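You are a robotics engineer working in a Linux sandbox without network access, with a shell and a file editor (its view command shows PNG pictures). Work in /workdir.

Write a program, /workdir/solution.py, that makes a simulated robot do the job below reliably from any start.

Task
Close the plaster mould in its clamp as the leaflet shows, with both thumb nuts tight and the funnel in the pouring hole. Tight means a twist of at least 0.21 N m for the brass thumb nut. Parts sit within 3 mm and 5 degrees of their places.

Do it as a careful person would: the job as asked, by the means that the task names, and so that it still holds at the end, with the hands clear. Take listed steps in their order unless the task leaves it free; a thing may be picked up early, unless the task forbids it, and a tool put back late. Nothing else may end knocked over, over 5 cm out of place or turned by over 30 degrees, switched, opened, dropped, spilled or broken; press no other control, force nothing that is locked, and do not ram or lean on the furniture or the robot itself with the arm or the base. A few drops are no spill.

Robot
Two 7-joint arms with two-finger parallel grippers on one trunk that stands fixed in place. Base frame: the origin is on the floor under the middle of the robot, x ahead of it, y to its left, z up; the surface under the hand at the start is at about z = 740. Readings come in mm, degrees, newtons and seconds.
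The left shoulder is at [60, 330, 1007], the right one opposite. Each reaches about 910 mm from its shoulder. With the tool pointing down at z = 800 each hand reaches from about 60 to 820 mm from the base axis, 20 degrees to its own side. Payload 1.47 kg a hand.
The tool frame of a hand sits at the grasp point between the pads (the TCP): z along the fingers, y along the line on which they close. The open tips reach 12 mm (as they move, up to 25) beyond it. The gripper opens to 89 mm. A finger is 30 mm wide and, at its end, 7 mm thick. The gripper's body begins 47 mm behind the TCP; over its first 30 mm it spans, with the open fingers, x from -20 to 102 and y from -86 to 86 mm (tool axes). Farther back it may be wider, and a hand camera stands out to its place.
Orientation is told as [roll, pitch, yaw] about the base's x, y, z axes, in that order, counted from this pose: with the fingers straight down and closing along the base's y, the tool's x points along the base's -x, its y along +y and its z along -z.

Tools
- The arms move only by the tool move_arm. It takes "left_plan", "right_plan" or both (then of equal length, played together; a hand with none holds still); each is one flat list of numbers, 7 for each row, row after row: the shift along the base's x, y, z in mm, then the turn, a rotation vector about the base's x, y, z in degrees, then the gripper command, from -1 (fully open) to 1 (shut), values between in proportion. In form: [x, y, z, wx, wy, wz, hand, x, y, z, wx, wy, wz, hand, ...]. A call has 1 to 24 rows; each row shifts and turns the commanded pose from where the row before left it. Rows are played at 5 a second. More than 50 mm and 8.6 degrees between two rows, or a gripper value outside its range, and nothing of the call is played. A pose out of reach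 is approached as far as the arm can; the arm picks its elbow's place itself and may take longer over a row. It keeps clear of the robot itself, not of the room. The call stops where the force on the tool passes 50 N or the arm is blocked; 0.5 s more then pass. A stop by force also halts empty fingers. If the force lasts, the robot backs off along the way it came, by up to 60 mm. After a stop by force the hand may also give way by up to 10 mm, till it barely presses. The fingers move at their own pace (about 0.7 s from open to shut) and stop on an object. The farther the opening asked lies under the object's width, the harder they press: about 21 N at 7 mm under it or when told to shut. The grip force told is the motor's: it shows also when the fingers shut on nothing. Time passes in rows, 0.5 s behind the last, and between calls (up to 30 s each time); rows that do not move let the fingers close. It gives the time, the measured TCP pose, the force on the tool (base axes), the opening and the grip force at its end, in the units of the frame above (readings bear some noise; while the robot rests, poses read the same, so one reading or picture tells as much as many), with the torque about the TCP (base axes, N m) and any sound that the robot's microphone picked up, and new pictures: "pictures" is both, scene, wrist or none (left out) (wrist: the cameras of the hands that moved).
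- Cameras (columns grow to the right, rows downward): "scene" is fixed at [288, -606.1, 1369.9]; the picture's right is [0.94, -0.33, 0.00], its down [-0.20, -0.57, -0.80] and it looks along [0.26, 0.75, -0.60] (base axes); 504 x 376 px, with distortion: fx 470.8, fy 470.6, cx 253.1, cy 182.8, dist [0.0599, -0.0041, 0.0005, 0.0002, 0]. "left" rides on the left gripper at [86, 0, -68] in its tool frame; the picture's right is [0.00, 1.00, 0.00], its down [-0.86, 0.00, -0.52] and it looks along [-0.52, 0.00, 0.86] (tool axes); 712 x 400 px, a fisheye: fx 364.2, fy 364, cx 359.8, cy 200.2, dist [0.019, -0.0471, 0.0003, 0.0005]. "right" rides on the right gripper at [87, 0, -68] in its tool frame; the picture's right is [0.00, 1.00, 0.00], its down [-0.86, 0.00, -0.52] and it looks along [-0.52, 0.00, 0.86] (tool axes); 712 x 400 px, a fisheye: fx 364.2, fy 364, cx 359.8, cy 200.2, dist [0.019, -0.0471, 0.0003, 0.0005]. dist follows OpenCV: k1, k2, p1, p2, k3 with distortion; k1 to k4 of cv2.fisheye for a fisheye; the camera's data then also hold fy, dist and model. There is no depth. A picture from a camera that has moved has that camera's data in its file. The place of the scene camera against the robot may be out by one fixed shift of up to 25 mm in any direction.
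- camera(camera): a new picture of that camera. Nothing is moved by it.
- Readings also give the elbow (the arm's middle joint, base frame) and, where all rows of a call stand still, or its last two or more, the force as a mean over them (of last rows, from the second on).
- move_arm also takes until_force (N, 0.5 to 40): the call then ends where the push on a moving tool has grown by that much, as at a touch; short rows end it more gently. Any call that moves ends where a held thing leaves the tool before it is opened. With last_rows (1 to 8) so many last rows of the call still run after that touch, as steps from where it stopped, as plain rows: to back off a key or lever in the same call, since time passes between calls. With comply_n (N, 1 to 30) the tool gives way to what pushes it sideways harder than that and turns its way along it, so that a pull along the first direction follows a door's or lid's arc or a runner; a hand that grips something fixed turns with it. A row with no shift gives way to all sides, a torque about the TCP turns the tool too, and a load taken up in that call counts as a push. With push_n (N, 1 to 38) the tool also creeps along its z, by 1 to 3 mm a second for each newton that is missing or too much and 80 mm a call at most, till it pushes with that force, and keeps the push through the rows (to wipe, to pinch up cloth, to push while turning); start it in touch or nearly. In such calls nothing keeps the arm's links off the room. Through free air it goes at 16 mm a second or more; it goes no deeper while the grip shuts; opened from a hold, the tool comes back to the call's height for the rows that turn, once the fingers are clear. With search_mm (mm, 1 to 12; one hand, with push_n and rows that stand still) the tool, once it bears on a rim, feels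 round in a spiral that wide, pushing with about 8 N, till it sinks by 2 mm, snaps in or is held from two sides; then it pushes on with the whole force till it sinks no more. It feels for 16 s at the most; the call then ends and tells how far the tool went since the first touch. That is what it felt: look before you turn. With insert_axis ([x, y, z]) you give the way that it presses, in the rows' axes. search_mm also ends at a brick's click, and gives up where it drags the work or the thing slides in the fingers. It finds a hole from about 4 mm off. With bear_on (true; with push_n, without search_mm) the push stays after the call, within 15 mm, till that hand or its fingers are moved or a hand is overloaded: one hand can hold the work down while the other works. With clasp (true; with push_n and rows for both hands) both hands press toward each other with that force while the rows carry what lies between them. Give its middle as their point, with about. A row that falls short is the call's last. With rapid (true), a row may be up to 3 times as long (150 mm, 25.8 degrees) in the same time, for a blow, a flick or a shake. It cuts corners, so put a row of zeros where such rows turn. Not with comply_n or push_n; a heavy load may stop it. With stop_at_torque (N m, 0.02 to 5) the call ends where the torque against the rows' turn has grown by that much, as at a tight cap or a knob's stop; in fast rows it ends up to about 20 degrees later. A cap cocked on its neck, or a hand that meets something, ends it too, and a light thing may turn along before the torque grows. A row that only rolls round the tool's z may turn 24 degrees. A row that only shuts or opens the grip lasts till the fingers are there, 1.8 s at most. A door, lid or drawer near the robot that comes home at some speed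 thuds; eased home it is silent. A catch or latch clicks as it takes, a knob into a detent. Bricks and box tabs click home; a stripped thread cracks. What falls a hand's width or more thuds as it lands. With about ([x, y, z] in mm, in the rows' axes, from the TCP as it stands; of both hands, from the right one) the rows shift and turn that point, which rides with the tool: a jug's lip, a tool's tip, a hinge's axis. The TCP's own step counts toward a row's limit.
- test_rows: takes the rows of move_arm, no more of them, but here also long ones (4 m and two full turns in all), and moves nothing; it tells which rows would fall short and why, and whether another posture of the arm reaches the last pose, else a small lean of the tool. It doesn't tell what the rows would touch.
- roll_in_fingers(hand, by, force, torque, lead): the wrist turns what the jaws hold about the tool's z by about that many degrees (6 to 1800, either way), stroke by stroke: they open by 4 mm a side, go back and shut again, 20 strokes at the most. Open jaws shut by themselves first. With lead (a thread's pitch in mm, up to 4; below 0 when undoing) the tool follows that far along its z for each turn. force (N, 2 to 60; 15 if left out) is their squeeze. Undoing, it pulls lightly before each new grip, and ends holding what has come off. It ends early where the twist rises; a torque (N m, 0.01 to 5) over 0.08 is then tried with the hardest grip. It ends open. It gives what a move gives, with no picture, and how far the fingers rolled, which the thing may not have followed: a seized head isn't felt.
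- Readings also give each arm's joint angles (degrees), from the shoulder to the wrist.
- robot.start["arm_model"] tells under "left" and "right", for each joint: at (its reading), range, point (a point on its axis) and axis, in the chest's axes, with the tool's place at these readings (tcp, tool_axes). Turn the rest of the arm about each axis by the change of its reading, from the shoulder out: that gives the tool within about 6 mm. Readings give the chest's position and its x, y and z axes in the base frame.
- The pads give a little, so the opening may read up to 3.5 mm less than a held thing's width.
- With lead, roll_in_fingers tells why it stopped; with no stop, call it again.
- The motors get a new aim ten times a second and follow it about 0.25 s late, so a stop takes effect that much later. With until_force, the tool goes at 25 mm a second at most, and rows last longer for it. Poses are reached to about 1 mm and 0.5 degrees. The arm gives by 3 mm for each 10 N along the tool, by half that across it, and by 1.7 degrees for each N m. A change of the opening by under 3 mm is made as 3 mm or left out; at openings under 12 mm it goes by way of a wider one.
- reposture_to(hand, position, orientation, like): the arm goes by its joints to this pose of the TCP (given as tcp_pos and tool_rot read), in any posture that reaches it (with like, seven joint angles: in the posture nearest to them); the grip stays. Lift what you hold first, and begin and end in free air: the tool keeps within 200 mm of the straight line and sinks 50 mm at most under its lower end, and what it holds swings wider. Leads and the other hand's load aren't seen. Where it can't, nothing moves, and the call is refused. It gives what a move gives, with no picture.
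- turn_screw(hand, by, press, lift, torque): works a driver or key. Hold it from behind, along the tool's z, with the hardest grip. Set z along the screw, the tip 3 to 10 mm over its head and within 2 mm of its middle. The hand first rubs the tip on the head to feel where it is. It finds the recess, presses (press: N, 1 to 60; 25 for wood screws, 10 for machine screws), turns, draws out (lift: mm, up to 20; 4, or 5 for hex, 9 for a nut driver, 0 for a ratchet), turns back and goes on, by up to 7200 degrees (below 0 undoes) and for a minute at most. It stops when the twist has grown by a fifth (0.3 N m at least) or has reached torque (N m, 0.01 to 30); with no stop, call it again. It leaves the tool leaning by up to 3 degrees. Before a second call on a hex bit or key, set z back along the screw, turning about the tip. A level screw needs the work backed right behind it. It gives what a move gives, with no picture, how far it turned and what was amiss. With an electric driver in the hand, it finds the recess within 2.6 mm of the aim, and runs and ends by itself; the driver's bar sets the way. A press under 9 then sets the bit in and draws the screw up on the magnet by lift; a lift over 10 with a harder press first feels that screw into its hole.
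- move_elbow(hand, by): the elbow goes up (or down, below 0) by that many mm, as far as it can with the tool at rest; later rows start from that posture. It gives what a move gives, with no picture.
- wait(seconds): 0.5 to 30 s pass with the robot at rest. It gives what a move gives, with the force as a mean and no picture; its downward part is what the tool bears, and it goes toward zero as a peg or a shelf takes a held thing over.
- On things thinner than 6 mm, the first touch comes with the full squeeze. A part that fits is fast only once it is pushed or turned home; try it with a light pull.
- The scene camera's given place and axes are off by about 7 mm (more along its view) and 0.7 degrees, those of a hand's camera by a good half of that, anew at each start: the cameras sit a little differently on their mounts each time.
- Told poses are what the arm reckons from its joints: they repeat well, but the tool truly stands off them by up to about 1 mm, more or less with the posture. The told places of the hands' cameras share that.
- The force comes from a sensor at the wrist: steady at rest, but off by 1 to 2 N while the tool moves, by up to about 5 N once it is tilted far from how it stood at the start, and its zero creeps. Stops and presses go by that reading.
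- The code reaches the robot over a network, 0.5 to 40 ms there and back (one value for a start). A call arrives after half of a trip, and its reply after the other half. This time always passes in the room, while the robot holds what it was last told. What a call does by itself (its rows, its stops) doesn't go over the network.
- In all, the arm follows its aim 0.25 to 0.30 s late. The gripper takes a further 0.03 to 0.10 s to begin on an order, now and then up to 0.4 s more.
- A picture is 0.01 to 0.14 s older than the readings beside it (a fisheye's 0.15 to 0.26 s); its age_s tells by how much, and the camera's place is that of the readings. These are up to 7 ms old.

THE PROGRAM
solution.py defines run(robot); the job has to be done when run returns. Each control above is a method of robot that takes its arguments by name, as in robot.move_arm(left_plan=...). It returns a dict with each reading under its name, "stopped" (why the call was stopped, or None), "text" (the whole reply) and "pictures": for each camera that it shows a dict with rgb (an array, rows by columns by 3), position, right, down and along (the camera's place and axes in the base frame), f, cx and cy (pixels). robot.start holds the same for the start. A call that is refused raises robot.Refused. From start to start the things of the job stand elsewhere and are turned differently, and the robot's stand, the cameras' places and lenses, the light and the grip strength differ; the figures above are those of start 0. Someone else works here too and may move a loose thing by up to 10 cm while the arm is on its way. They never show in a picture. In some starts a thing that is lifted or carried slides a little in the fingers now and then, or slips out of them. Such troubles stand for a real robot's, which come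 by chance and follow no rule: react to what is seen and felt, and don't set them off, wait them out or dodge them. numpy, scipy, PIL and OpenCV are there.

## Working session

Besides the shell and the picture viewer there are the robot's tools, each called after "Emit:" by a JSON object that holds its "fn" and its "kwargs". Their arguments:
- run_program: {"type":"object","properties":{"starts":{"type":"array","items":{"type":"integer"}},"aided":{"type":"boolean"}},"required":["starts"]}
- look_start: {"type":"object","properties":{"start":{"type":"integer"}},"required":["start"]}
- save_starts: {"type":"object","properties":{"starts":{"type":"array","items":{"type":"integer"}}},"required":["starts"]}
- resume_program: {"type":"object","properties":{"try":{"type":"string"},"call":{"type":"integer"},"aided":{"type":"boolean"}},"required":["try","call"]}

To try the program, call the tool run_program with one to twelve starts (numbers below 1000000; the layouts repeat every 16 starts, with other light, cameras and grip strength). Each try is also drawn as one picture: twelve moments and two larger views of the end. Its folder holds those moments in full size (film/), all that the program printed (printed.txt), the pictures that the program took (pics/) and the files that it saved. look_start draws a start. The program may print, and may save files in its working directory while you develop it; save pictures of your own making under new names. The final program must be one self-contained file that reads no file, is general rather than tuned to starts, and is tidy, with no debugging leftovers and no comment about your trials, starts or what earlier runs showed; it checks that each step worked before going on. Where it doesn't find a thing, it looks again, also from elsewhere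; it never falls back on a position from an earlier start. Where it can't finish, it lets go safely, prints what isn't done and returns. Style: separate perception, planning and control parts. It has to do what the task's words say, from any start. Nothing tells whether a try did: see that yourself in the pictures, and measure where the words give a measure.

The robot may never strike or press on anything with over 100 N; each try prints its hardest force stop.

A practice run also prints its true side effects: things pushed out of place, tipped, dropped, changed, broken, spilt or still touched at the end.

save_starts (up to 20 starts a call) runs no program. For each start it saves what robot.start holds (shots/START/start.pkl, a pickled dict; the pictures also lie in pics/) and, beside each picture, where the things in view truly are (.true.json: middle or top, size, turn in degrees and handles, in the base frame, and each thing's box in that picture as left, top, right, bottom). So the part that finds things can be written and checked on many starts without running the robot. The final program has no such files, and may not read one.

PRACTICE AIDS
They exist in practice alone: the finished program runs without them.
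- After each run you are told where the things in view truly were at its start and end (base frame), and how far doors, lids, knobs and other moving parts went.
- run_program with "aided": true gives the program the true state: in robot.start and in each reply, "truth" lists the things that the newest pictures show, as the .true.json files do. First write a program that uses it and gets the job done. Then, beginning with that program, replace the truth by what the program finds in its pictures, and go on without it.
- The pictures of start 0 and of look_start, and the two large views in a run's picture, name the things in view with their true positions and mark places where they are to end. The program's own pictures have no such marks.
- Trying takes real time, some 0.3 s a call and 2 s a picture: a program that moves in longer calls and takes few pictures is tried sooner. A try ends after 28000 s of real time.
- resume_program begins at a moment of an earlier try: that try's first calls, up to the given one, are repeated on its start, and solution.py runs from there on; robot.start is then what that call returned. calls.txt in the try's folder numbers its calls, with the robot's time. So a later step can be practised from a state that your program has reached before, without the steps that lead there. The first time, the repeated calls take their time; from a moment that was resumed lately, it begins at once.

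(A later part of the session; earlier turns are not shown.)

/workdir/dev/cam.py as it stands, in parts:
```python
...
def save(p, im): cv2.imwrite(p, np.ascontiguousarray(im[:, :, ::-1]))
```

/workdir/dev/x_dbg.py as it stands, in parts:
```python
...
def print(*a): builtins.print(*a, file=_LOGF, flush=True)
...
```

View /tmp/m.png

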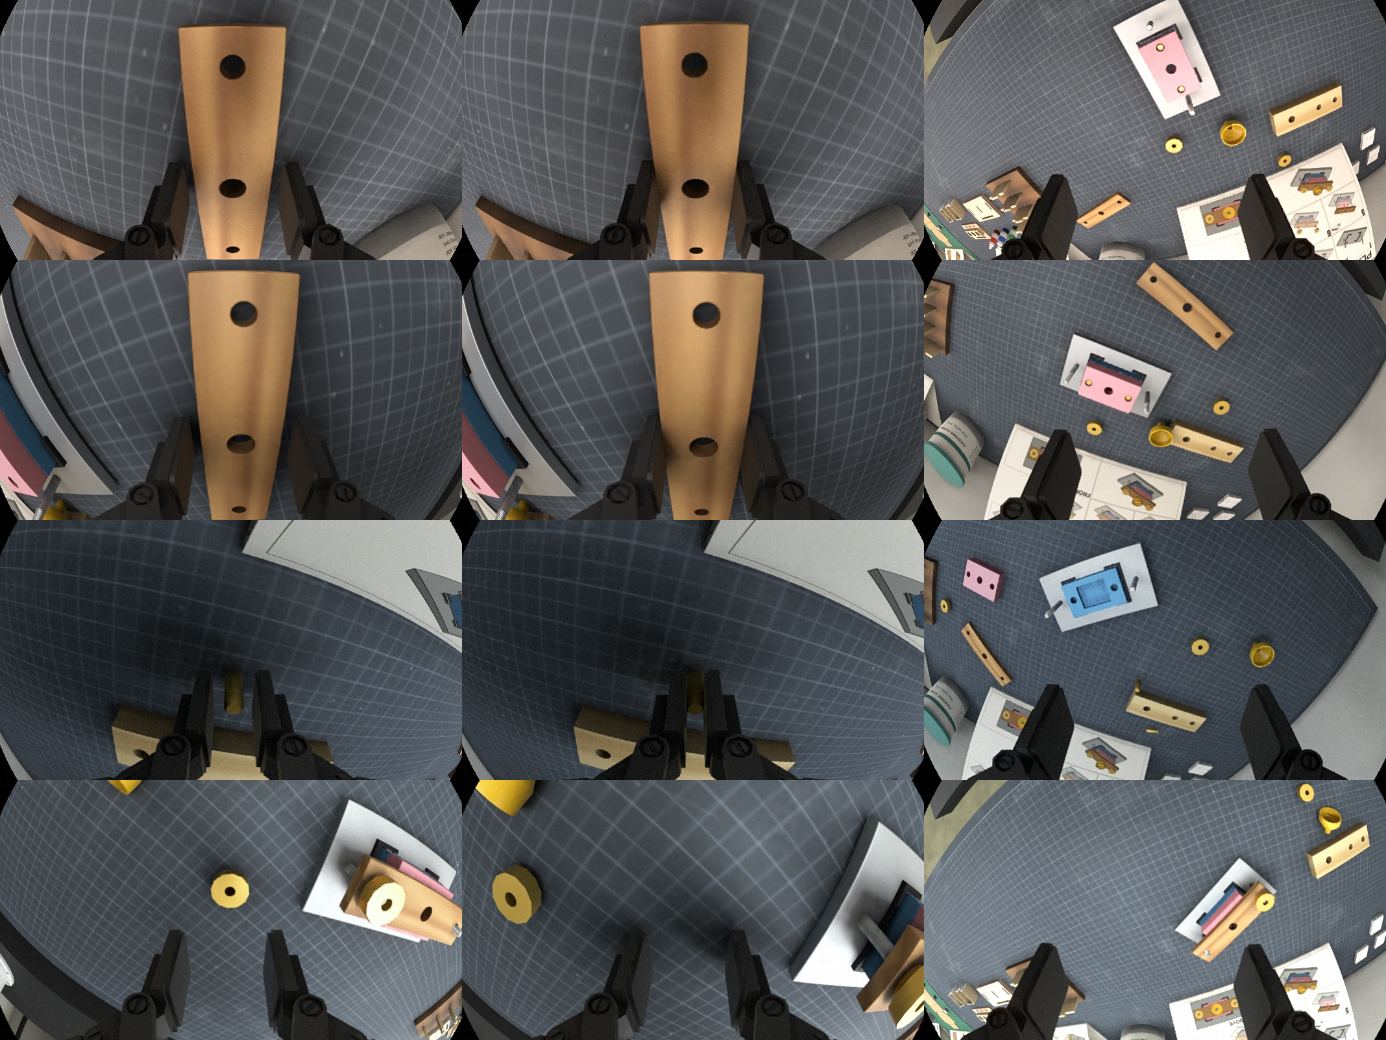

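View /workdir/runs/044_start3016/film.png

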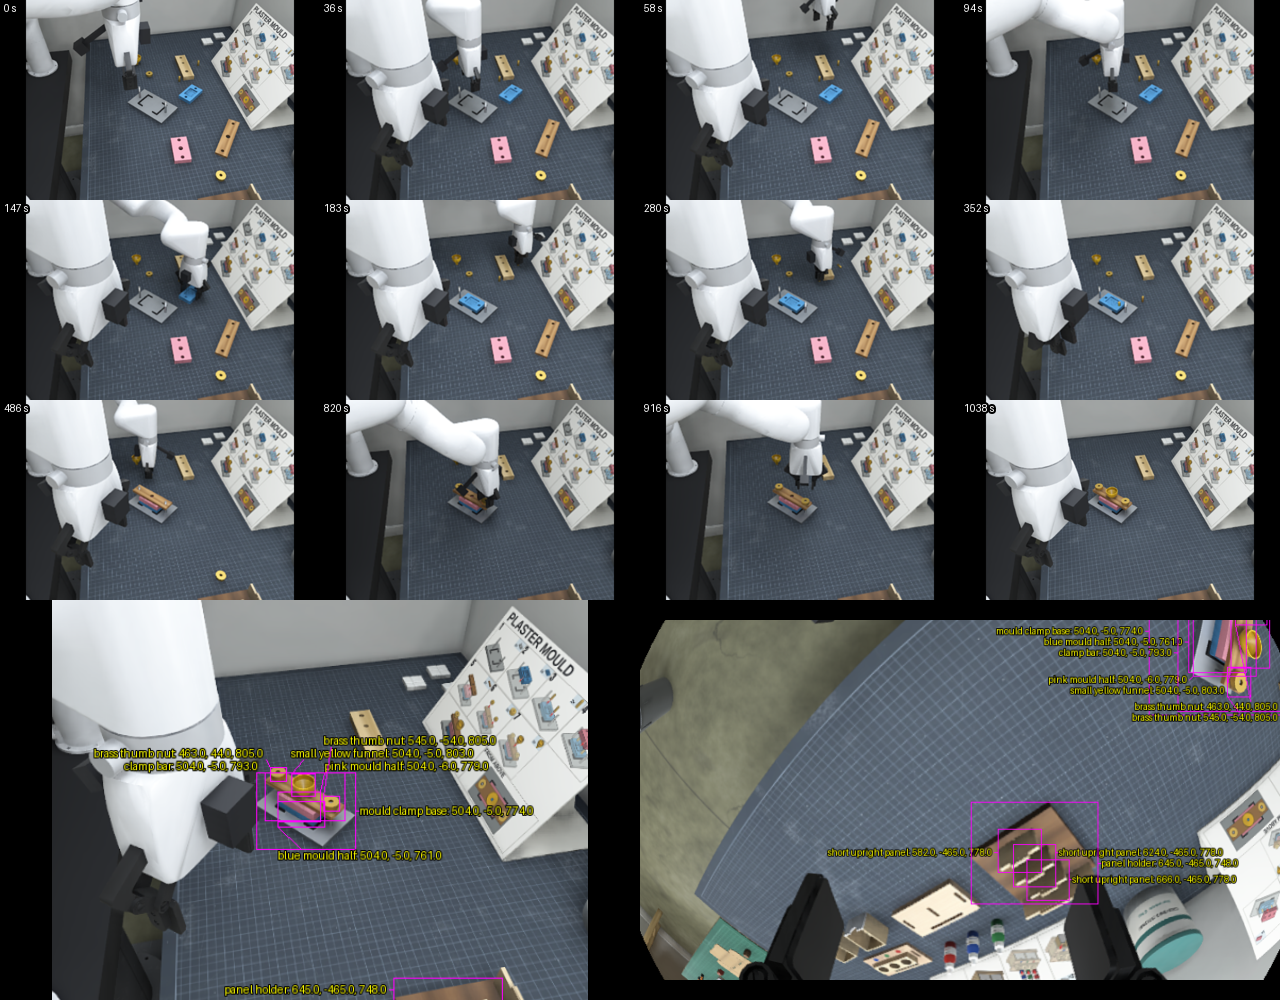

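Emit:
{"fn": "run_program", "kwargs": {"starts": [3020,3021,3022,3023,3024,3025,3026,3027,3028,3029,3030,3031]}}

```text
start 3020: the program ran to its end; ended at 925 s after 496 calls; force stops 0; side effects: none; picture: runs/045_start3020/film.png
truly, at the start (base frame, mm): mould clamp base middle [501.0, 16.0, 774.0], turned 9.0 degrees; blue mould half middle [415.0, 151.0, 749.0], turned -116.0 degrees; pink mould half middle [583.0, -173.0, 749.0], turned -166.0 degrees; clamp bar middle [678.0, -234.0, 745.0], turned -90.0 degrees; brass guide pin middle [704.0, 330.0, 754.0], turned 135.0 degrees; brass guide pin middle [641.0, 322.0, 754.0], turned 8.0 degrees; small yellow funnel middle [707.0, 90.0, 760.0], turned -11.0 degrees; brass thumb nut middle [389.0, -86.0, 747.0], turned 119.0 degrees; brass thumb nut middle [632.0, -5.0, 747.0], turned -157.0 degrees; pin holder middle [635.0, 205.0, 750.0], turned -90.0 degrees; fresh square cast middle [810.0, 400.0, 746.0], turned 178.0 degrees
truly, at the end (base frame, mm): mould clamp base middle [501.0, 17.0, 774.0], turned 8.0 degrees; blue mould half middle [501.0, 16.0, 761.0], turned 9.0 degrees; pink mould half middle [500.0, 16.0, 779.0], turned -172.0 degrees; clamp bar middle [501.0, 17.0, 793.0], turned -172.0 degrees; small yellow funnel middle [500.0, 16.0, 803.0], turned -3.0 degrees; brass thumb nut middle [564.0, 26.0, 805.0], turned 70.0 degrees; brass thumb nut middle [438.0, 7.0, 805.0], turned -164.0 degrees; short upright panel middle [532.0, -465.0, 778.0], turned -90.0 degrees; short upright panel middle [574.0, -465.0, 778.0], turned -90.0 degrees; short upright panel middle [616.0, -465.0, 778.0], turned -90.0 degrees; panel holder middle [595.0, -465.0, 748.0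], turned -90.0 degrees; long back panel middle [658.0, -465.0, 778.0], turned -90.0 degrees
Setback: the right arm was stopped in row 22 (right hand): the held thing left the tool; the commanded pose is now the measured one.
The mould is closed, clamped and has its funnel.

start 3021: the program ran to its end; ended at 890 s after 449 calls; force stops 0; side effects: none; picture: runs/045_start3021/film.png
truly, at the start (base frame, mm): mould clamp base middle [628.0, -90.0, 774.0], turned 94.0 degrees; blue mould half middle [723.0, 87.0, 749.0], turned -114.0 degrees; pink mould half middle [437.0, -301.0, 749.0], turned -37.0 degrees; clamp bar middle [487.0, -5.0, 745.0], turned -72.0 degrees; brass guide pin middle [647.0, 270.0, 754.0], turned 82.0 degrees; brass guide pin middle [562.0, 42.0, 754.0], turned 7.0 degrees; small yellow funnel middle [568.0, -259.0, 760.0], turned -3.0 degrees; brass thumb nut middle [569.0, 61.0, 747.0], turned -169.0 degrees; brass thumb nut middle [689.0, 294.0, 747.0], turned 45.0 degrees; short upright panel middle [574.0, -515.0, 778.0], turned -90.0 degrees; short upright panel middle [616.0, -515.0, 778.0], turned -90.0 degrees; short upright panel middle [532.0, -515.0, 778.0], turned -90.0 degrees; long back panel middle [658.0, -515.0, 778.0], turned -90.0 degrees; panel holder middle [595.0, -515.0, 748.0], turned -90.0 degrees; pin holder middle [635.0, 155.0, 750.0], turned -90.0 degrees; sealed casting stone tub middle [900.0, -395.0, 813.0], turned -98.0 degrees
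truly, at the end (base frame, mm): mould clamp base middle [628.0, -90.0, 774.0], turned 94.0 degrees; blue mould half middle [628.0, -90.0, 761.0], turned 94.0 degrees; pink mould half middle [629.0, -90.0, 779.0], turned 94.0 degrees; clamp bar middle [629.0, -90.0, 793.0], turned -86.0 degrees; small yellow funnel middle [629.0, -90.0, 803.0], turned 31.0 degrees; brass thumb nut middle [623.0, -26.0, 805.0], turned 128.0 degrees; brass thumb nut middle [632.0, -154.0, 805.0], turned 2.0 degrees; short upright panel middle [532.0, -515.0, 778.0], turned -90.0 degrees; short upright panel middle [574.0, -515.0, 778.0], turned -90.0 degrees; short upright panel middle [616.0, -515.0, 778.0], turned -90.0 degrees; panel holder middle [595.0, -515.0, 748.0], turned -90.0 degrees; long back panel middle [658.0, -515.0, 778.0], turned -90.0 degrees
The mould is closed, clamped and has its funnel.

start 3022: the program ran to its end; ended at 876 s after 457 calls; force stops 0; side effects: none; picture: runs/045_start3022/film.png
truly, at the start (base frame, mm): mould clamp base middle [613.0, -26.0, 774.0], turned -91.0 degrees; blue mould half middle [492.0, 167.0, 749.0], turned 169.0 degrees; pink mould half middle [522.0, -175.0, 749.0], turned 13.0 degrees; clamp bar middle [661.0, -248.0, 745.0], turned 120.0 degrees; brass guide pin middle [566.0, 218.0, 754.0], turned -55.0 degrees; brass guide pin middle [732.0, 174.0, 754.0], turned 124.0 degrees; small yellow funnel middle [496.0, 55.0, 760.0], turned -174.0 degrees; brass thumb nut middle [695.0, -113.0, 747.0], turned 177.0 degrees; brass thumb nut middle [737.0, 65.0, 747.0], turned 27.0 degrees; pin holder middle [635.0, 155.0, 750.0], turned -90.0 degrees
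truly, at the end (base frame, mm): mould clamp base middle [612.0, -26.0, 774.0], turned -91.0 degrees; blue mould half middle [613.0, -27.0, 761.0], turned 89.0 degrees; pink mould half middle [614.0, -27.0, 779.0], turned 89.0 degrees; clamp bar middle [613.0, -26.0, 793.0], turned -91.0 degrees; small yellow funnel middle [614.0, -26.0, 803.0], turned 170.0 degrees; brass thumb nut middle [611.0, -90.0, 805.0], turned -175.0 degrees; brass thumb nut middle [614.0, 38.0, 805.0], turned -3.0 degrees; short upright panel middle [532.0, -515.0, 778.0], turned -90.0 degrees; short upright panel middle [574.0, -515.0, 778.0], turned -90.0 degrees; short upright panel middle [616.0, -515.0, 778.0], turned -90.0 degrees; panel holder middle [595.0, -515.0, 748.0], turned -90.0 degrees; long back panel middle [658.0, -515.0, 778.0], turned -90.0 degrees
The mould is closed, clamped and has its funnel.

start 3023: the program ran to its end; ended at 958 s after 504 calls; force stops 0; side effects: none; picture: runs/045_start3023/film.png
truly, at the start (base frame, mm): mould clamp base middle [478.0, -46.0, 774.0], turned 67.0 degrees; blue mould half middle [770.0, 182.0, 749.0], turned 70.0 degrees; pink mould half middle [735.0, -346.0, 749.0], turned -39.0 degrees; clamp bar middle [685.0, -214.0, 745.0], turned 176.0 degrees; brass guide pin middle [743.0, 273.0, 754.0], turned 35.0 degrees; brass guide pin middle [624.0, 254.0, 754.0], turned -48.0 degrees; small yellow funnel middle [614.0, 24.0, 760.0], turned 159.0 degrees; brass thumb nut middle [653.0, 362.0, 747.0], turned -1.0 degrees; brass thumb nut middle [560.0, -234.0, 747.0], turned 42.0 degrees; pin holder middle [685.0, 155.0, 750.0], turned -90.0 degrees
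truly, at the end (base frame, mm): mould clamp base middle [477.0, -46.0, 774.0], turned 67.0 degrees; blue mould half middle [477.0, -47.0, 761.0], turned 67.0 degrees; pink mould half middle [477.0, -46.0, 779.0], turned 66.0 degrees; clamp bar middle [478.0, -45.0, 793.0], turned -113.0 degrees; small yellow funnel middle [478.0, -46.0, 803.0], turned 165.0 degrees; brass thumb nut middle [502.0, 13.0, 805.0], turned -95.0 degrees; brass thumb nut middle [451.0, -105.0, 805.0], turned 56.0 degrees; short upright panel middle [582.0, -515.0, 778.0], turned -90.0 degrees; short upright panel middle [624.0, -515.0, 778.0], turned -90.0 degrees; short upright panel middle [666.0, -515.0, 778.0], turned -90.0 degrees
Setback: a finger met something beside the blue half.
The mould is closed, clamped and has its funnel.

start 3024: the program ran to its end; ended at 1046 s after 584 calls; force stops 0; side effects: none; picture: runs/045_start3024/film.png
truly, at the start (base frame, mm): mould clamp base middle [613.0, 58.0, 774.0], turned 90.0 degrees; blue mould half middle [371.0, 117.0, 749.0], turned 26.0 degrees; pink mould half middle [489.0, -191.0, 749.0], turned -112.0 degrees; clamp bar middle [629.0, -186.0, 745.0], turned 109.0 degrees; brass guide pin middle [533.0, 299.0, 754.0], turned -116.0 degrees; brass guide pin middle [743.0, -27.0, 754.0], turned -83.0 degrees; small yellow funnel middle [552.0, 191.0, 760.0], turned -139.0 degrees; brass thumb nut middle [433.0, -47.0, 747.0], turned -1.0 degrees; brass thumb nut middle [725.0, -141.0, 747.0], turned 28.0 degrees; pin holder middle [635.0, 255.0, 750.0], turned -90.0 degrees; short upright panel middle [532.0, -415.0, 778.0], turned -90.0 degrees; short upright panel middle [574.0, -415.0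, 778.0], turned -90.0 degrees; short upright panel middle [616.0, -415.0, 778.0], turned -90.0 degrees; panel holder middle [595.0, -415.0, 748.0], turned -90.0 degrees
truly, at the end (base frame, mm): mould clamp base middle [613.0, 58.0, 774.0], turned 90.0 degrees; blue mould half middle [613.0, 58.0, 761.0], turned -90.0 degrees; pink mould half middle [613.0, 58.0, 779.0], turned -90.0 degrees; clamp bar middle [613.0, 58.0, 793.0], turned -90.0 degrees; small yellow funnel middle [614.0, 58.0, 803.0], turned -180.0 degrees; brass thumb nut middle [613.0, -6.0, 805.0], turned -42.0 degrees; brass thumb nut middle [612.0, 122.0, 805.0], turned 61.0 degrees; short upright panel middle [532.0, -415.0, 778.0], turned -90.0 degrees; short upright panel middle [574.0, -415.0, 778.0], turned -90.0 degrees; short upright panel middle [616.0, -415.0, 778.0], turned -90.0 degrees; panel holder middle [595.0, -415.0, 748.0], turned -90.0 degrees; long back panel middle [658.0, -415.0, 778.0], turned -90.0 degrees
Setback: the thumb nut is not between the fingers.
Setback: the left arm was stopped in row 5 (left hand): the held thing left the tool; the commanded pose is now the measured one.
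The mould is closed, clamped and has its funnel.

start 3025: the program ran to its end; ended at 899 s after 434 calls; force stops 0; side effects: none; picture: runs/045_start3025/film.png
truly, at the start (base frame, mm): mould clamp base middle [464.0, 42.0, 774.0], turned -166.0 degrees; blue mould half middle [521.0, 185.0, 749.0], turned 162.0 degrees; pink mould half middle [610.0, -118.0, 749.0], turned 92.0 degrees; clamp bar middle [716.0, -18.0, 745.0], turned -75.0 degrees; brass guide pin middle [672.0, 297.0, 754.0], turned 110.0 degrees; brass guide pin middle [749.0, 95.0, 754.0], turned -152.0 degrees; small yellow funnel middle [598.0, 327.0, 760.0], turned -126.0 degrees; brass thumb nut middle [642.0, 79.0, 747.0], turned 77.0 degrees; brass thumb nut middle [595.0, -273.0, 747.0], turned 12.0 degrees; pin holder middle [635.0, 205.0, 750.0], turned -90.0 degrees; short upright panel middle [532.0, -465.0, 778.0], turned -90.0 degrees; short upright panel middle [574.0, -465.0, 778.0], turned -90.0 degrees; short upright panel middle [616.0, -465.0, 778.0], turned -90.0 degrees; mould leaflet middle [875.0, -3.0, 873.0], turned -91.0 degrees; panel holder middle [595.0, -465.0, 748.0], turned -90.0 degrees
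truly, at the end (base frame, mm): mould clamp base middle [464.0, 43.0, 774.0], turned -165.0 degrees; blue mould half middle [464.0, 43.0, 761.0], turned -165.0 degrees; pink mould half middle [464.0, 43.0, 779.0], turned 15.0 degrees; clamp bar middle [464.0, 42.0, 793.0], turned 15.0 degrees; small yellow funnel middle [463.0, 43.0, 803.0], turned -157.0 degrees; brass thumb nut middle [526.0, 59.0, 805.0], turned -6.0 degrees; brass thumb nut middle [402.0, 26.0, 805.0], turned 57.0 degrees; short upright panel middle [532.0, -465.0, 778.0], turned -90.0 degrees; short upright panel middle [574.0, -465.0, 778.0], turned -90.0 degrees; short upright panel middle [616.0, -465.0, 778.0], turned -90.0 degrees; panel holder middle [595.0, -465.0, 748.0], turned -90.0 degrees; long back panel middle [658.0, -465.0, 778.0], turned -90.0 degrees
The mould is closed, clamped and has its funnel.

start 3026: the program ran to its end; ended at 837 s after 443 calls; force stops 0; side effects: none; picture: runs/045_start3026/film.png
truly, at the start (base frame, mm): mould clamp base middle [458.0, -53.0, 774.0], turned 1.0 degrees; blue mould half middle [458.0, 108.0, 749.0], turned -71.0 degrees; pink mould half middle [489.0, -223.0, 749.0], turned 26.0 degrees; clamp bar middle [706.0, -336.0, 745.0], turned -73.0 degrees; brass guide pin middle [718.0, 174.0, 754.0], turned -20.0 degrees; brass guide pin middle [511.0, -130.0, 754.0], turned -113.0 degrees; small yellow funnel middle [603.0, -4.0, 760.0], turned -109.0 degrees; brass thumb nut middle [735.0, 86.0, 747.0], turned -89.0 degrees; brass thumb nut middle [597.0, -107.0, 747.0], turned -152.0 degrees; pin holder middle [635.0, 155.0, 750.0], turned -90.0 degrees; short upright panel middle [532.0, -515.0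, 778.0], turned -90.0 degrees
truly, at the end (base frame, mm): mould clamp base middle [458.0, -53.0, 774.0], turned 1.0 degrees; blue mould half middle [459.0, -53.0, 761.0], turned 1.0 degrees; pink mould half middle [460.0, -52.0, 779.0], turned 1.0 degrees; clamp bar middle [459.0, -53.0, 793.0], turned -179.0 degrees; small yellow funnel middle [459.0, -52.0, 803.0], turned -108.0 degrees; brass thumb nut middle [394.0, -54.0, 805.0], turned 42.0 degrees; brass thumb nut middle [522.0, -51.0, 805.0], turned 146.0 degrees; short upright panel middle [532.0, -515.0, 778.0], turned -90.0 degrees; short upright panel middle [574.0, -515.0, 778.0], turned -90.0 degrees; short upright panel middle [616.0, -515.0, 778.0], turned -90.0 degrees; panel holder middle [595.0, -515.0, 748.0], turned -90.0 degrees; long back panel middle [658.0, -515.0, 778.0], turned -90.0 degrees
The mould is closed, clamped and has its funnel.

start 3027: the program ran to its end; ended at 941 s after 481 calls; force stops 0; side effects: none; picture: runs/045_start3027/film.png
truly, at the start (base frame, mm): mould clamp base middle [575.0, -60.0, 774.0], turned -90.0 degrees; blue mould half middle [348.0, 7.0, 749.0], turned 60.0 degrees; pink mould half middle [383.0, -154.0, 749.0], turned -66.0 degrees; clamp bar middle [544.0, -269.0, 745.0], turned 95.0 degrees; brass guide pin middle [721.0, -49.0, 754.0], turned 137.0 degrees; brass guide pin middle [635.0, 259.0, 745.0], turned -106.0 degrees; small yellow funnel middle [437.0, 7.0, 760.0], turned 70.0 degrees; brass thumb nut middle [757.0, -337.0, 747.0], turned -32.0 degrees; brass thumb nut middle [718.0, 193.0, 747.0], turned -121.0 degrees; pin holder middle [576.0, 192.0, 750.0], turned -98.0 degrees; short upright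 panel middle [532.0, -515.0, 778.0], turned -90.0 degrees; short upright panel middle [574.0, -515.0, 778.0], turned -90.0 degrees; short upright panel middle [616.0, -515.0, 778.0], turned -90.0 degrees
truly, at the end (base frame, mm): mould clamp base middle [575.0, -60.0, 774.0], turned -90.0 degrees; blue mould half middle [575.0, -60.0, 761.0], turned 90.0 degrees; pink mould half middle [574.0, -59.0, 779.0], turned -90.0 degrees; clamp bar middle [575.0, -59.0, 793.0], turned 90.0 degrees; small yellow funnel middle [575.0, -58.0, 803.0], turned 70.0 degrees; brass thumb nut middle [575.0, -124.0, 805.0], turned 82.0 degrees; brass thumb nut middle [575.0, 4.0, 805.0], turned 158.0 degrees; short upright panel middle [532.0, -515.0, 778.0], turned -90.0 degrees; short upright panel middle [574.0, -515.0, 778.0], turned -90.0 degrees; short upright panel middle [616.0, -515.0, 778.0], turned -90.0 degrees; panel holder middle [595.0, -515.0, 748.0], turned -90.0 degrees; pin holder middle [576.0, 192.0, 750.0], turned -98.0 degrees; long back panel middle [658.0, -515.0, 778.0], turned -90.0 degrees
The mould is closed, clamped and has its funnel.

start 3028: the program ran to its end; ended at 913 s after 489 calls; force stops 0; side effects: none; picture: runs/045_start3028/film.png
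truly, at the start (base frame, mm): mould clamp base middle [525.0, -67.0, 774.0], turned -102.0 degrees; blue mould half middle [729.0, 88.0, 749.0], turned -109.0 degrees; pink mould half middle [588.0, -245.0, 749.0], turned 57.0 degrees; clamp bar middle [699.0, -205.0, 745.0], turned -69.0 degrees; brass guide pin middle [722.0, 245.0, 754.0], turned 170.0 degrees; brass guide pin middle [700.0, 281.0, 754.0], turned 12.0 degrees; small yellow funnel middle [415.0, 105.0, 760.0], turned 86.0 degrees; brass thumb nut middle [507.0, 218.0, 747.0], turned 18.0 degrees; brass thumb nut middle [653.0, -68.0, 747.0], turned 52.0 degrees; pin holder middle [635.0, 155.0, 750.0], turned -90.0 degrees; short upright panel middle [532.0, -515.0, 778.0], turned -90.0 degrees; short upright panel middle [574.0, -515.0, 778.0], turned -90.0 degrees
truly, at the end (base frame, mm): mould clamp base middle [525.0, -68.0, 774.0], turned -102.0 degrees; blue mould half middle [525.0, -67.0, 761.0], turned -103.0 degrees; pink mould half middle [525.0, -67.0, 779.0], turned 77.0 degrees; clamp bar middle [525.0, -67.0, 793.0], turned 78.0 degrees; small yellow funnel middle [525.0, -68.0, 803.0], turned 60.0 degrees; brass thumb nut middle [511.0, -130.0, 805.0], turned -23.0 degrees; brass thumb nut middle [538.0, -5.0, 805.0], turned -6.0 degrees; short upright panel middle [532.0, -515.0, 778.0], turned -90.0 degrees; short upright panel middle [574.0, -515.0, 778.0], turned -90.0 degrees; short upright panel middle [616.0, -515.0, 778.0], turned -90.0 degrees; panel holder middle [595.0, -515.0, 748.0], turned -90.0 degrees; long back panel middle [658.0, -515.0, 778.0], turned -90.0 degrees
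Setback: the left arm was stopped in row 6 (left hand): the held thing left the tool; the commanded pose is now the measured one.
The mould is closed, clamped and has its funnel.

start 3029: the program ran to its end; ended at 927 s after 467 calls; force stops 0; side effects: none; picture: runs/045_start3029/film.png
truly, at the start (base frame, mm): mould clamp base middle [619.0, -11.0, 774.0], turned -60.0 degrees; blue mould half middle [395.0, 80.0, 749.0], turned -142.0 degrees; pink mould half middle [550.0, -239.0, 749.0], turned 39.0 degrees; clamp bar middle [769.0, -290.0, 745.0], turned 144.0 degrees; brass guide pin middle [608.0, 110.0, 754.0], turned 128.0 degrees; brass guide pin middle [771.0, -70.0, 754.0], turned 45.0 degrees; small yellow funnel middle [531.0, 220.0, 754.0], turned -151.0 degrees; brass thumb nut middle [674.0, 230.0, 747.0], turned -151.0 degrees; brass thumb nut middle [762.0, 48.0, 747.0], turned 59.0 degrees; pin holder middle [589.0, 248.0, 750.0], turned -83.0 degrees; short upright panel middle [582.0, -465.0, 778.0], turned -90.0 degrees; short upright panel middle [624.0, -465.0, 778.0], turned -90.0 degrees
truly, at the end (base frame, mm): mould clamp base middle [619.0, -11.0, 774.0], turned -60.0 degrees; blue mould half middle [619.0, -12.0, 761.0], turned 120.0 degrees; pink mould half middle [619.0, -11.0, 779.0], turned -60.0 degrees; clamp bar middle [619.0, -11.0, 793.0], turned -60.0 degrees; small yellow funnel middle [620.0, -11.0, 803.0], turned -90.0 degrees; brass thumb nut middle [587.0, 44.0, 805.0], turned 139.0 degrees; brass thumb nut middle [651.0, -67.0, 805.0], turned 12.0 degrees; short upright panel middle [582.0, -465.0, 778.0], turned -90.0 degrees; short upright panel middle [624.0, -465.0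, 778.0], turned -90.0 degrees; pin holder middle [589.0, 248.0, 750.0], turned -83.0 degrees; short upright panel middle [666.0, -465.0, 778.0], turned -90.0 degrees; panel holder middle [645.0, -465.0, 748.0], turned -90.0 degrees
The mould is closed, clamped and has its funnel.

start 3030: the program ran to its end; ended at 863 s after 438 calls; force stops 0; side effects: none; picture: runs/045_start3030/film.png
truly, at the start (base frame, mm): mould clamp base middle [562.0, 17.0, 774.0], turned -114.0 degrees; blue mould half middle [397.0, 142.0, 749.0], turned -61.0 degrees; pink mould half middle [425.0, -247.0, 749.0], turned 160.0 degrees; clamp bar middle [679.0, -226.0, 745.0], turned -6.0 degrees; brass guide pin middle [459.0, 230.0, 754.0], turned 162.0 degrees; brass guide pin middle [714.0, 98.0, 754.0], turned 62.0 degrees; small yellow funnel middle [557.0, 245.0, 760.0], turned 69.0 degrees; brass thumb nut middle [686.0, -64.0, 747.0], turned -146.0 degrees; brass thumb nut middle [386.0, 26.0, 747.0], turned 52.0 degrees; pin holder middle [635.0, 255.0, 750.0], turned -90.0 degrees; short upright panel middle [532.0, -415.0, 778.0], turned -90.0 degrees
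truly, at the end (base frame, mm): mould clamp base middle [561.0, 18.0, 774.0], turned -114.0 degrees; blue mould half middle [562.0, 17.0, 761.0], turned -114.0 degrees; pink mould half middle [562.0, 17.0, 779.0], turned -114.0 degrees; clamp bar middle [562.0, 17.0, 793.0], turned 66.0 degrees; small yellow funnel middle [562.0, 17.0, 803.0], turned 60.0 degrees; brass thumb nut middle [536.0, -41.0, 805.0], turned -161.0 degrees; brass thumb nut middle [587.0, 76.0, 805.0], turned 20.0 degrees; short upright panel middle [532.0, -415.0, 778.0], turned -90.0 degrees; short upright panel middle [574.0, -415.0, 778.0], turned -90.0 degrees; short upright panel middle [616.0, -415.0, 778.0], turned -90.0 degrees; panel holder middle [595.0, -415.0, 748.0], turned -90.0 degrees; long back panel middle [658.0, -415.0, 778.0], turned -90.0 degrees; pin holder middle [635.0, 255.0, 750.0], turned -90.0 degrees
The mould is closed, clamped and has its funnel.

start 3031: the program ran to its end; ended at 1004 s after 565 calls; force stops 0; side effects: none; picture: runs/045_start3031/film.png
truly, at the start (base frame, mm): mould clamp base middle [575.0, 40.0, 774.0], turned -90.0 degrees; blue mould half middle [713.0, 298.0, 749.0], turned -108.0 degrees; pink mould half middle [594.0, -144.0, 749.0], turned 148.0 degrees; clamp bar middle [425.0, 97.0, 745.0], turned -105.0 degrees; brass guide pin middle [579.0, 156.0, 754.0], turned 152.0 degrees; brass guide pin middle [718.0, 217.0, 754.0], turned 116.0 degrees; small yellow funnel middle [636.0, 157.0, 760.0], turned 165.0 degrees; brass thumb nut middle [547.0, 235.0, 747.0], turned -37.0 degrees; brass thumb nut middle [692.0, 41.0, 747.0], turned 91.0 degrees; pin holder middle [635.0, 255.0, 750.0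], turned -90.0 degrees; short upright panel middle [532.0, -415.0, 778.0], turned -90.0 degrees; short upright panel middle [574.0, -415.0, 778.0], turned -90.0 degrees; short upright panel middle [616.0, -415.0, 778.0], turned -90.0 degrees; panel holder middle [595.0, -415.0, 748.0], turned -90.0 degrees; long back panel middle [658.0, -415.0, 778.0], turned -90.0 degrees
truly, at the end (base frame, mm): mould clamp base middle [575.0, 40.0, 774.0], turned -90.0 degrees; blue mould half middle [575.0, 39.0, 761.0], turned 90.0 degrees; pink mould half middle [575.0, 39.0, 779.0], turned -90.0 degrees; clamp bar middle [574.0, 39.0, 793.0], turned -90.0 degrees; small yellow funnel middle [575.0, 39.0, 803.0], turned -105.0 degrees; brass thumb nut middle [575.0, 104.0, 805.0], turned -113.0 degrees; brass thumb nut middle [575.0, -24.0, 805.0], turned 89.0 degrees; short upright panel middle [532.0, -415.0, 778.0], turned -90.0 degrees; short upright panel middle [574.0, -415.0, 778.0], turned -90.0 degrees; short upright panel middle [616.0, -415.0, 778.0], turned -90.0 degrees; panel holder middle [595.0, -415.0, 748.0], turned -90.0 degrees; long back panel middle [658.0, -415.0, 778.0], turned -90.0 degrees
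Setback: the funnel is not where it was.
Setback: the funnel is not where it was.
The mould is closed, clamped and has its funnel.
```

```bash
cd /workdir/runs; python3 - <<'E'
import cv2,numpy as np,glob,os
def load(run):
    names=[l.split()[3] for l in open(f'{run}/calls.txt')]
    pics=sorted(glob.glob(f'{run}/pics/*_left.png')+glob.glob(f'{run}/pics/*_right.png'),key=lambda p:int(os.path.basename(p).split('_')[0]))
    return names,pics
rows=[]
for s in (3020,3023,3024,3028,3031):
    names,pics=load(f'045_start{s}')
    rp=[i for i,n in enumerate(names) if n=='reposture_to' and i>108]
    firsts=[]
    for k,i in enumerate(rp):
        if k+5<len(rp) and rp[k+5]-i<22 and (not firsts or i-firsts[-1]>45): firsts.append(i)
    for first in firsts:
        ncam=sum(n=='camera' for n in names[:first])+2
        print(s,first,[os.path.basename(p) for p in pics[ncam-2:ncam+1]])
        rows.append(np.hstack([cv2.resize(cv2.imread(p),(392,220)) for p in pics[ncam-2:ncam+1]]))
cv2.imwrite('/tmp/m.png',np.vstack(rows))
# the picture of each try in which the pink half lies on the clamp, seen from above
tiles=[]
for run in sorted(glob.glob('04[45]_start*')):
    names,pics=load(run); best=None
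    stop=names.index('roll_in_fingers'); n=sum(x=='camera' for x in names[:stop])+2
    for p in pics[28:n]:
        im=cv2.imread(p).astype(np.float32); b,g,r=cv2.split(im[40:260,250:460])
        pink=((r-g)>18)&((b-g)>-8); white=(im[:300,200:520].min(2)>130)&(np.ptp(im[:300,200:520],axis=2)<28)
        if 6000<pink.sum()<16000 and white.sum()>8000: best=p
    t=cv2.imread(best)[0:290,235:475] if best else np.zeros((290,240,3),np.uint8)
    t=cv2.resize(t,(174,210)); cv2.putText(t,run[-4:],(2,14),0,0.5,(0,255,0),1); tiles.append(t)
cv2.imwrite('/tmp/p.png',np.vstack([np.hstack(tiles[k:k+8]) for k in (0,8,16)]))
E
```

```text
3020 254 ['280_right.png', '284_right.png', '293_right.png']
3023 109 ['125_right.png', '128_right.png', '136_left.png']
3024 279 ['308_right.png', '312_right.png', '319_right.png']
3024 399 ['437_left.png', '440_left.png', '447_left.png']
3028 316 ['351_left.png', '354_left.png', '361_left.png']
3031 406 ['445_right.png', '448_right.png', '456_left.png']
3031 482 ['517_right.png', '523_right.png', '531_right.png']
```

View /tmp/m.png

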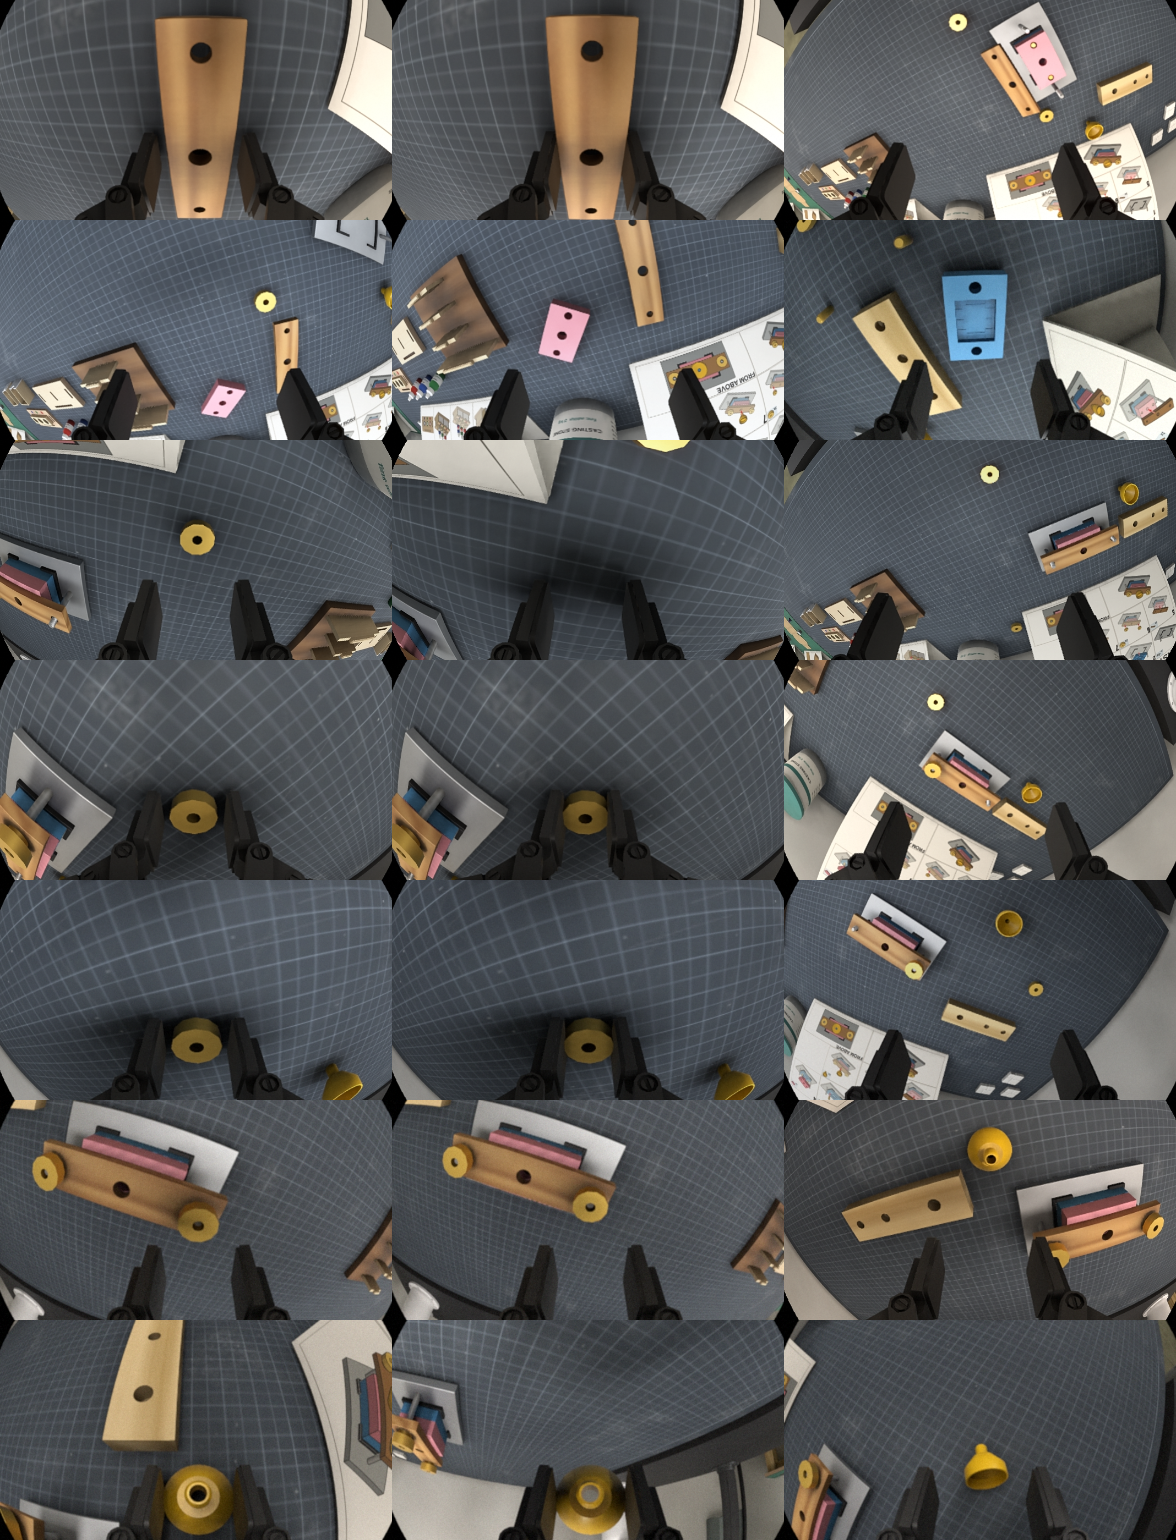

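View /tmp/p.png

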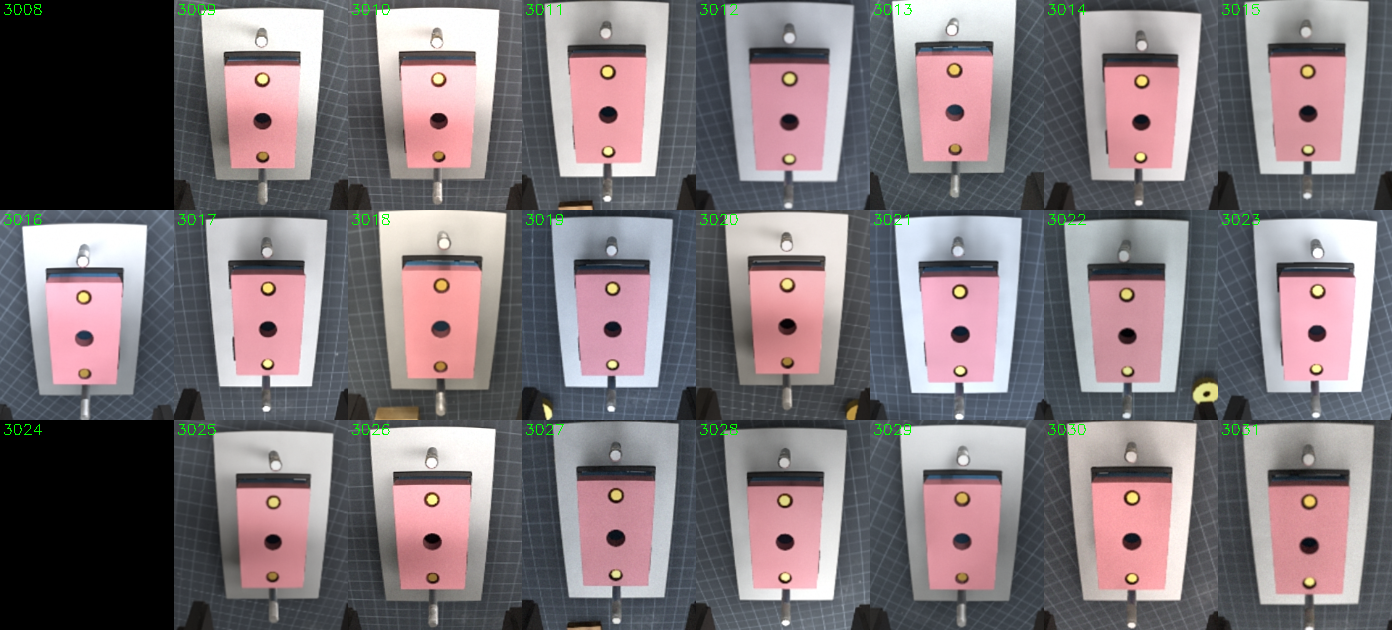

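```bash
cd /workdir; cmp solution.py final_c.py && echo same; python -m py_compile solution.py && echo compiles; grep -n "truth\|open(\|pickle\|imwrite\|\.save(" solution.py | head; ls runs | tail -30; ls runs/044_start3008/pics | wc -l; ls runs/045_start3024/pics | wc -l; cat runs/044_start3008/printed.txt | tail -40; echo ------; cat runs/045_start3024/printed.txt | tail -40
```

```text
same
compiles
043_start1000
043_start1002
043_start1004
043_start1009
043_start1011
043_start1014
044_start3008
044_start3009
044_start3010
044_start3011
044_start3012
044_start3013
044_start3014
044_start3015
044_start3016
044_start3017
044_start3018
044_start3019
045_start3020
045_start3021
045_start3022
045_start3023
045_start3024
045_start3025
045_start3026
045_start3027
045_start3028
045_start3029
045_start3030
045_start3031
194
268
The mould is closed, clamped and has its funnel.
------
Setback: the thumb nut is not between the fingers.
Setback: the left arm was stopped in row 5 (left hand): the held thing left the tool; the commanded pose is now the measured one.
The mould is closed, clamped and has its funnel.
```

```bash
cd /workdir; ls runs/044_start3008 runs/044_start3008/film; ls runs/044_start3008/pics | grep png | tr '\n' ' '; echo; ls runs/045_start3024/pics | grep png | tr '\n' ' '; echo; cat runs/044_start3008/pics/$(ls runs/044_start3008/pics | grep json | tail -1)
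```

```text
runs/044_start3008:
calls.txt
film
film.png
pics
printed.txt
solution.py

runs/044_start3008/film:
00_0s.png
01_25s.png
02_47s.png
03_85s.png
04_105s.png
05_145s.png
06_182s.png
07_229s.png
08_284s.png
09_485s.png
10_696s.png
11_860s.png
000_left.png 000_right.png 000_scene.png 006_left.png 017_left.png 024_left.png 030_left.png 036_left.png 041_left.png 044_left.png 048_left.png 051_left.png 055_left.png 058_left.png 062_left.png 065_left.png 070_right.png 081_right.png 088_right.png 094_right.png 100_right.png 105_right.png 109_right.png 112_right.png 115_right.png 119_right.png 122_right.png 126_right.png 129_right.png 137_left.png 141_left.png 147_left.png 153_left.png 156_left.png 165_left.png 168_left.png 174_left.png 179_left.png 182_left.png 187_left.png 190_left.png 198_left.png 201_left.png 209_right.png 215_right.png 220_right.png 226_right.png 229_right.png 236_right.png 239_right.png 244_right.png 249_right.png 253_right.png 257_right.png 261_right.png 267_right.png 270_right.png 276_right.png 280_right.png 285_right.png 291_right.png 294_right.png 301_right.png 304_right.png 310_right.png 314_right.png 317_right.png 321_right.png 325_right.png 338_right.png 341_right.png 348_left.png 353_left.png 356_left.png 360_left.png 363_left.png 374_left.png 377_left.png 381_left.png 389_left.png 392_left.png 399_right.png 408_right.png 411_right.png 418_left.png 426_left.png 430_left.png 437_right.png 444_right.png 447_right.png 455_left.png 459_left.png 463_left.png 467_left.png 470_left.png 476_left.png 479_left.png 
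000_left.png 000_right.png 000_scene.png 006_left.png 017_left.png 024_left.png 030_left.png 036_left.png 040_left.png 044_left.png 047_left.png 051_left.png 054_left.png 058_left.png 061_left.png 065_left.png 070_right.png 081_right.png 089_right.png 094_right.png 100_right.png 105_right.png 108_right.png 112_right.png 115_right.png 119_right.png 122_right.png 126_right.png 129_right.png 137_left.png 141_left.png 146_left.png 152_left.png 155_left.png 162_left.png 165_left.png 170_left.png 175_left.png 180_left.png 185_left.png 188_left.png 199_left.png 202_left.png 210_right.png 216_right.png 219_right.png 223_right.png 227_right.png 233_right.png 236_right.png 242_right.png 246_right.png 249_right.png 254_right.png 257_right.png 265_right.png 269_right.png 274_right.png 278_right.png 284_right.png 289_right.png 292_right.png 300_right.png 303_right.png 308_right.png 312_right.png 319_right.png 322_right.png 325_right.png 328_right.png 331_right.png 335_right.png 338_right.png 342_left.png 345_left.png 348_left.png 351_left.png 354_left.png 358_left.png 361_left.png 367_right.png 372_right.png 377_right.png 381_right.png 384_right.png 399_right.png 402_right.png 407_right.png 412_right.png 416_right.png 420_right.png 433_left.png 437_left.png 440_left.png 447_left.png 450_left.png 453_left.png 457_left.png 460_left.png 463_left.png 466_left.png 470_right.png 473_right.png 476_right.png 479_right.png 482_right.png 485_right.png 488_right.png 495_left.png 499_left.png 503_left.png 507_left.png 510_left.png 522_left.png 525_left.png 529_left.png 536_left.png 539_left.png 547_right.png 557_right.png 560_right.png 568_left.png 575_left.png 578_left.png 585_right.png 596_right.png 599_right.png 606_left.png 611_left.png 616_left.png 620_left.png 623_left.png 630_left.png 633_left.png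 
{"position": [673.0, -3.4, 967.0], "right": [-0.7099, -0.7043, -0.0033], "down": [-0.6028, 0.6052, 0.5198], "along": [-0.3641, 0.371, -0.8543], "f": 364.2, "cx": 359.8, "cy": 200.2, "fy": 364.0, "dist": [0.019, -0.0471, 0.0003, 0.0005], "model": "fisheye", "age_s": 0.171}
```

```bash
cd /workdir; python - <<'E'
from PIL import Image, ImageDraw
import glob,os
def sheet(run, lo, hi, out):
    fs=[f for f in sorted(glob.glob(f'runs/{run}/pics/*.png')) if lo<=int(os.path.basename(f)[:3])<=hi]
    w,h=475,267; c=4; r=(len(fs)+c-1)//c
    im=Image.new('RGB',(w*c,h*r))
    for i,f in enumerate(fs):
        t=Image.open(f).convert('RGB').resize((w,h)); ImageDraw.Draw(t).text((4,4),os.path.basename(f),fill=(255,0,0))
        im.paste(t,(i%c*w,i//c*h))
    im.save(out); print(out,len(fs))
sheet('044_start3008',236,341,'/tmp/a.png')
sheet('045_start3024',233,338,'/tmp/b.png')
E
```

```text
/tmp/a.png 23
/tmp/b.png 25
```

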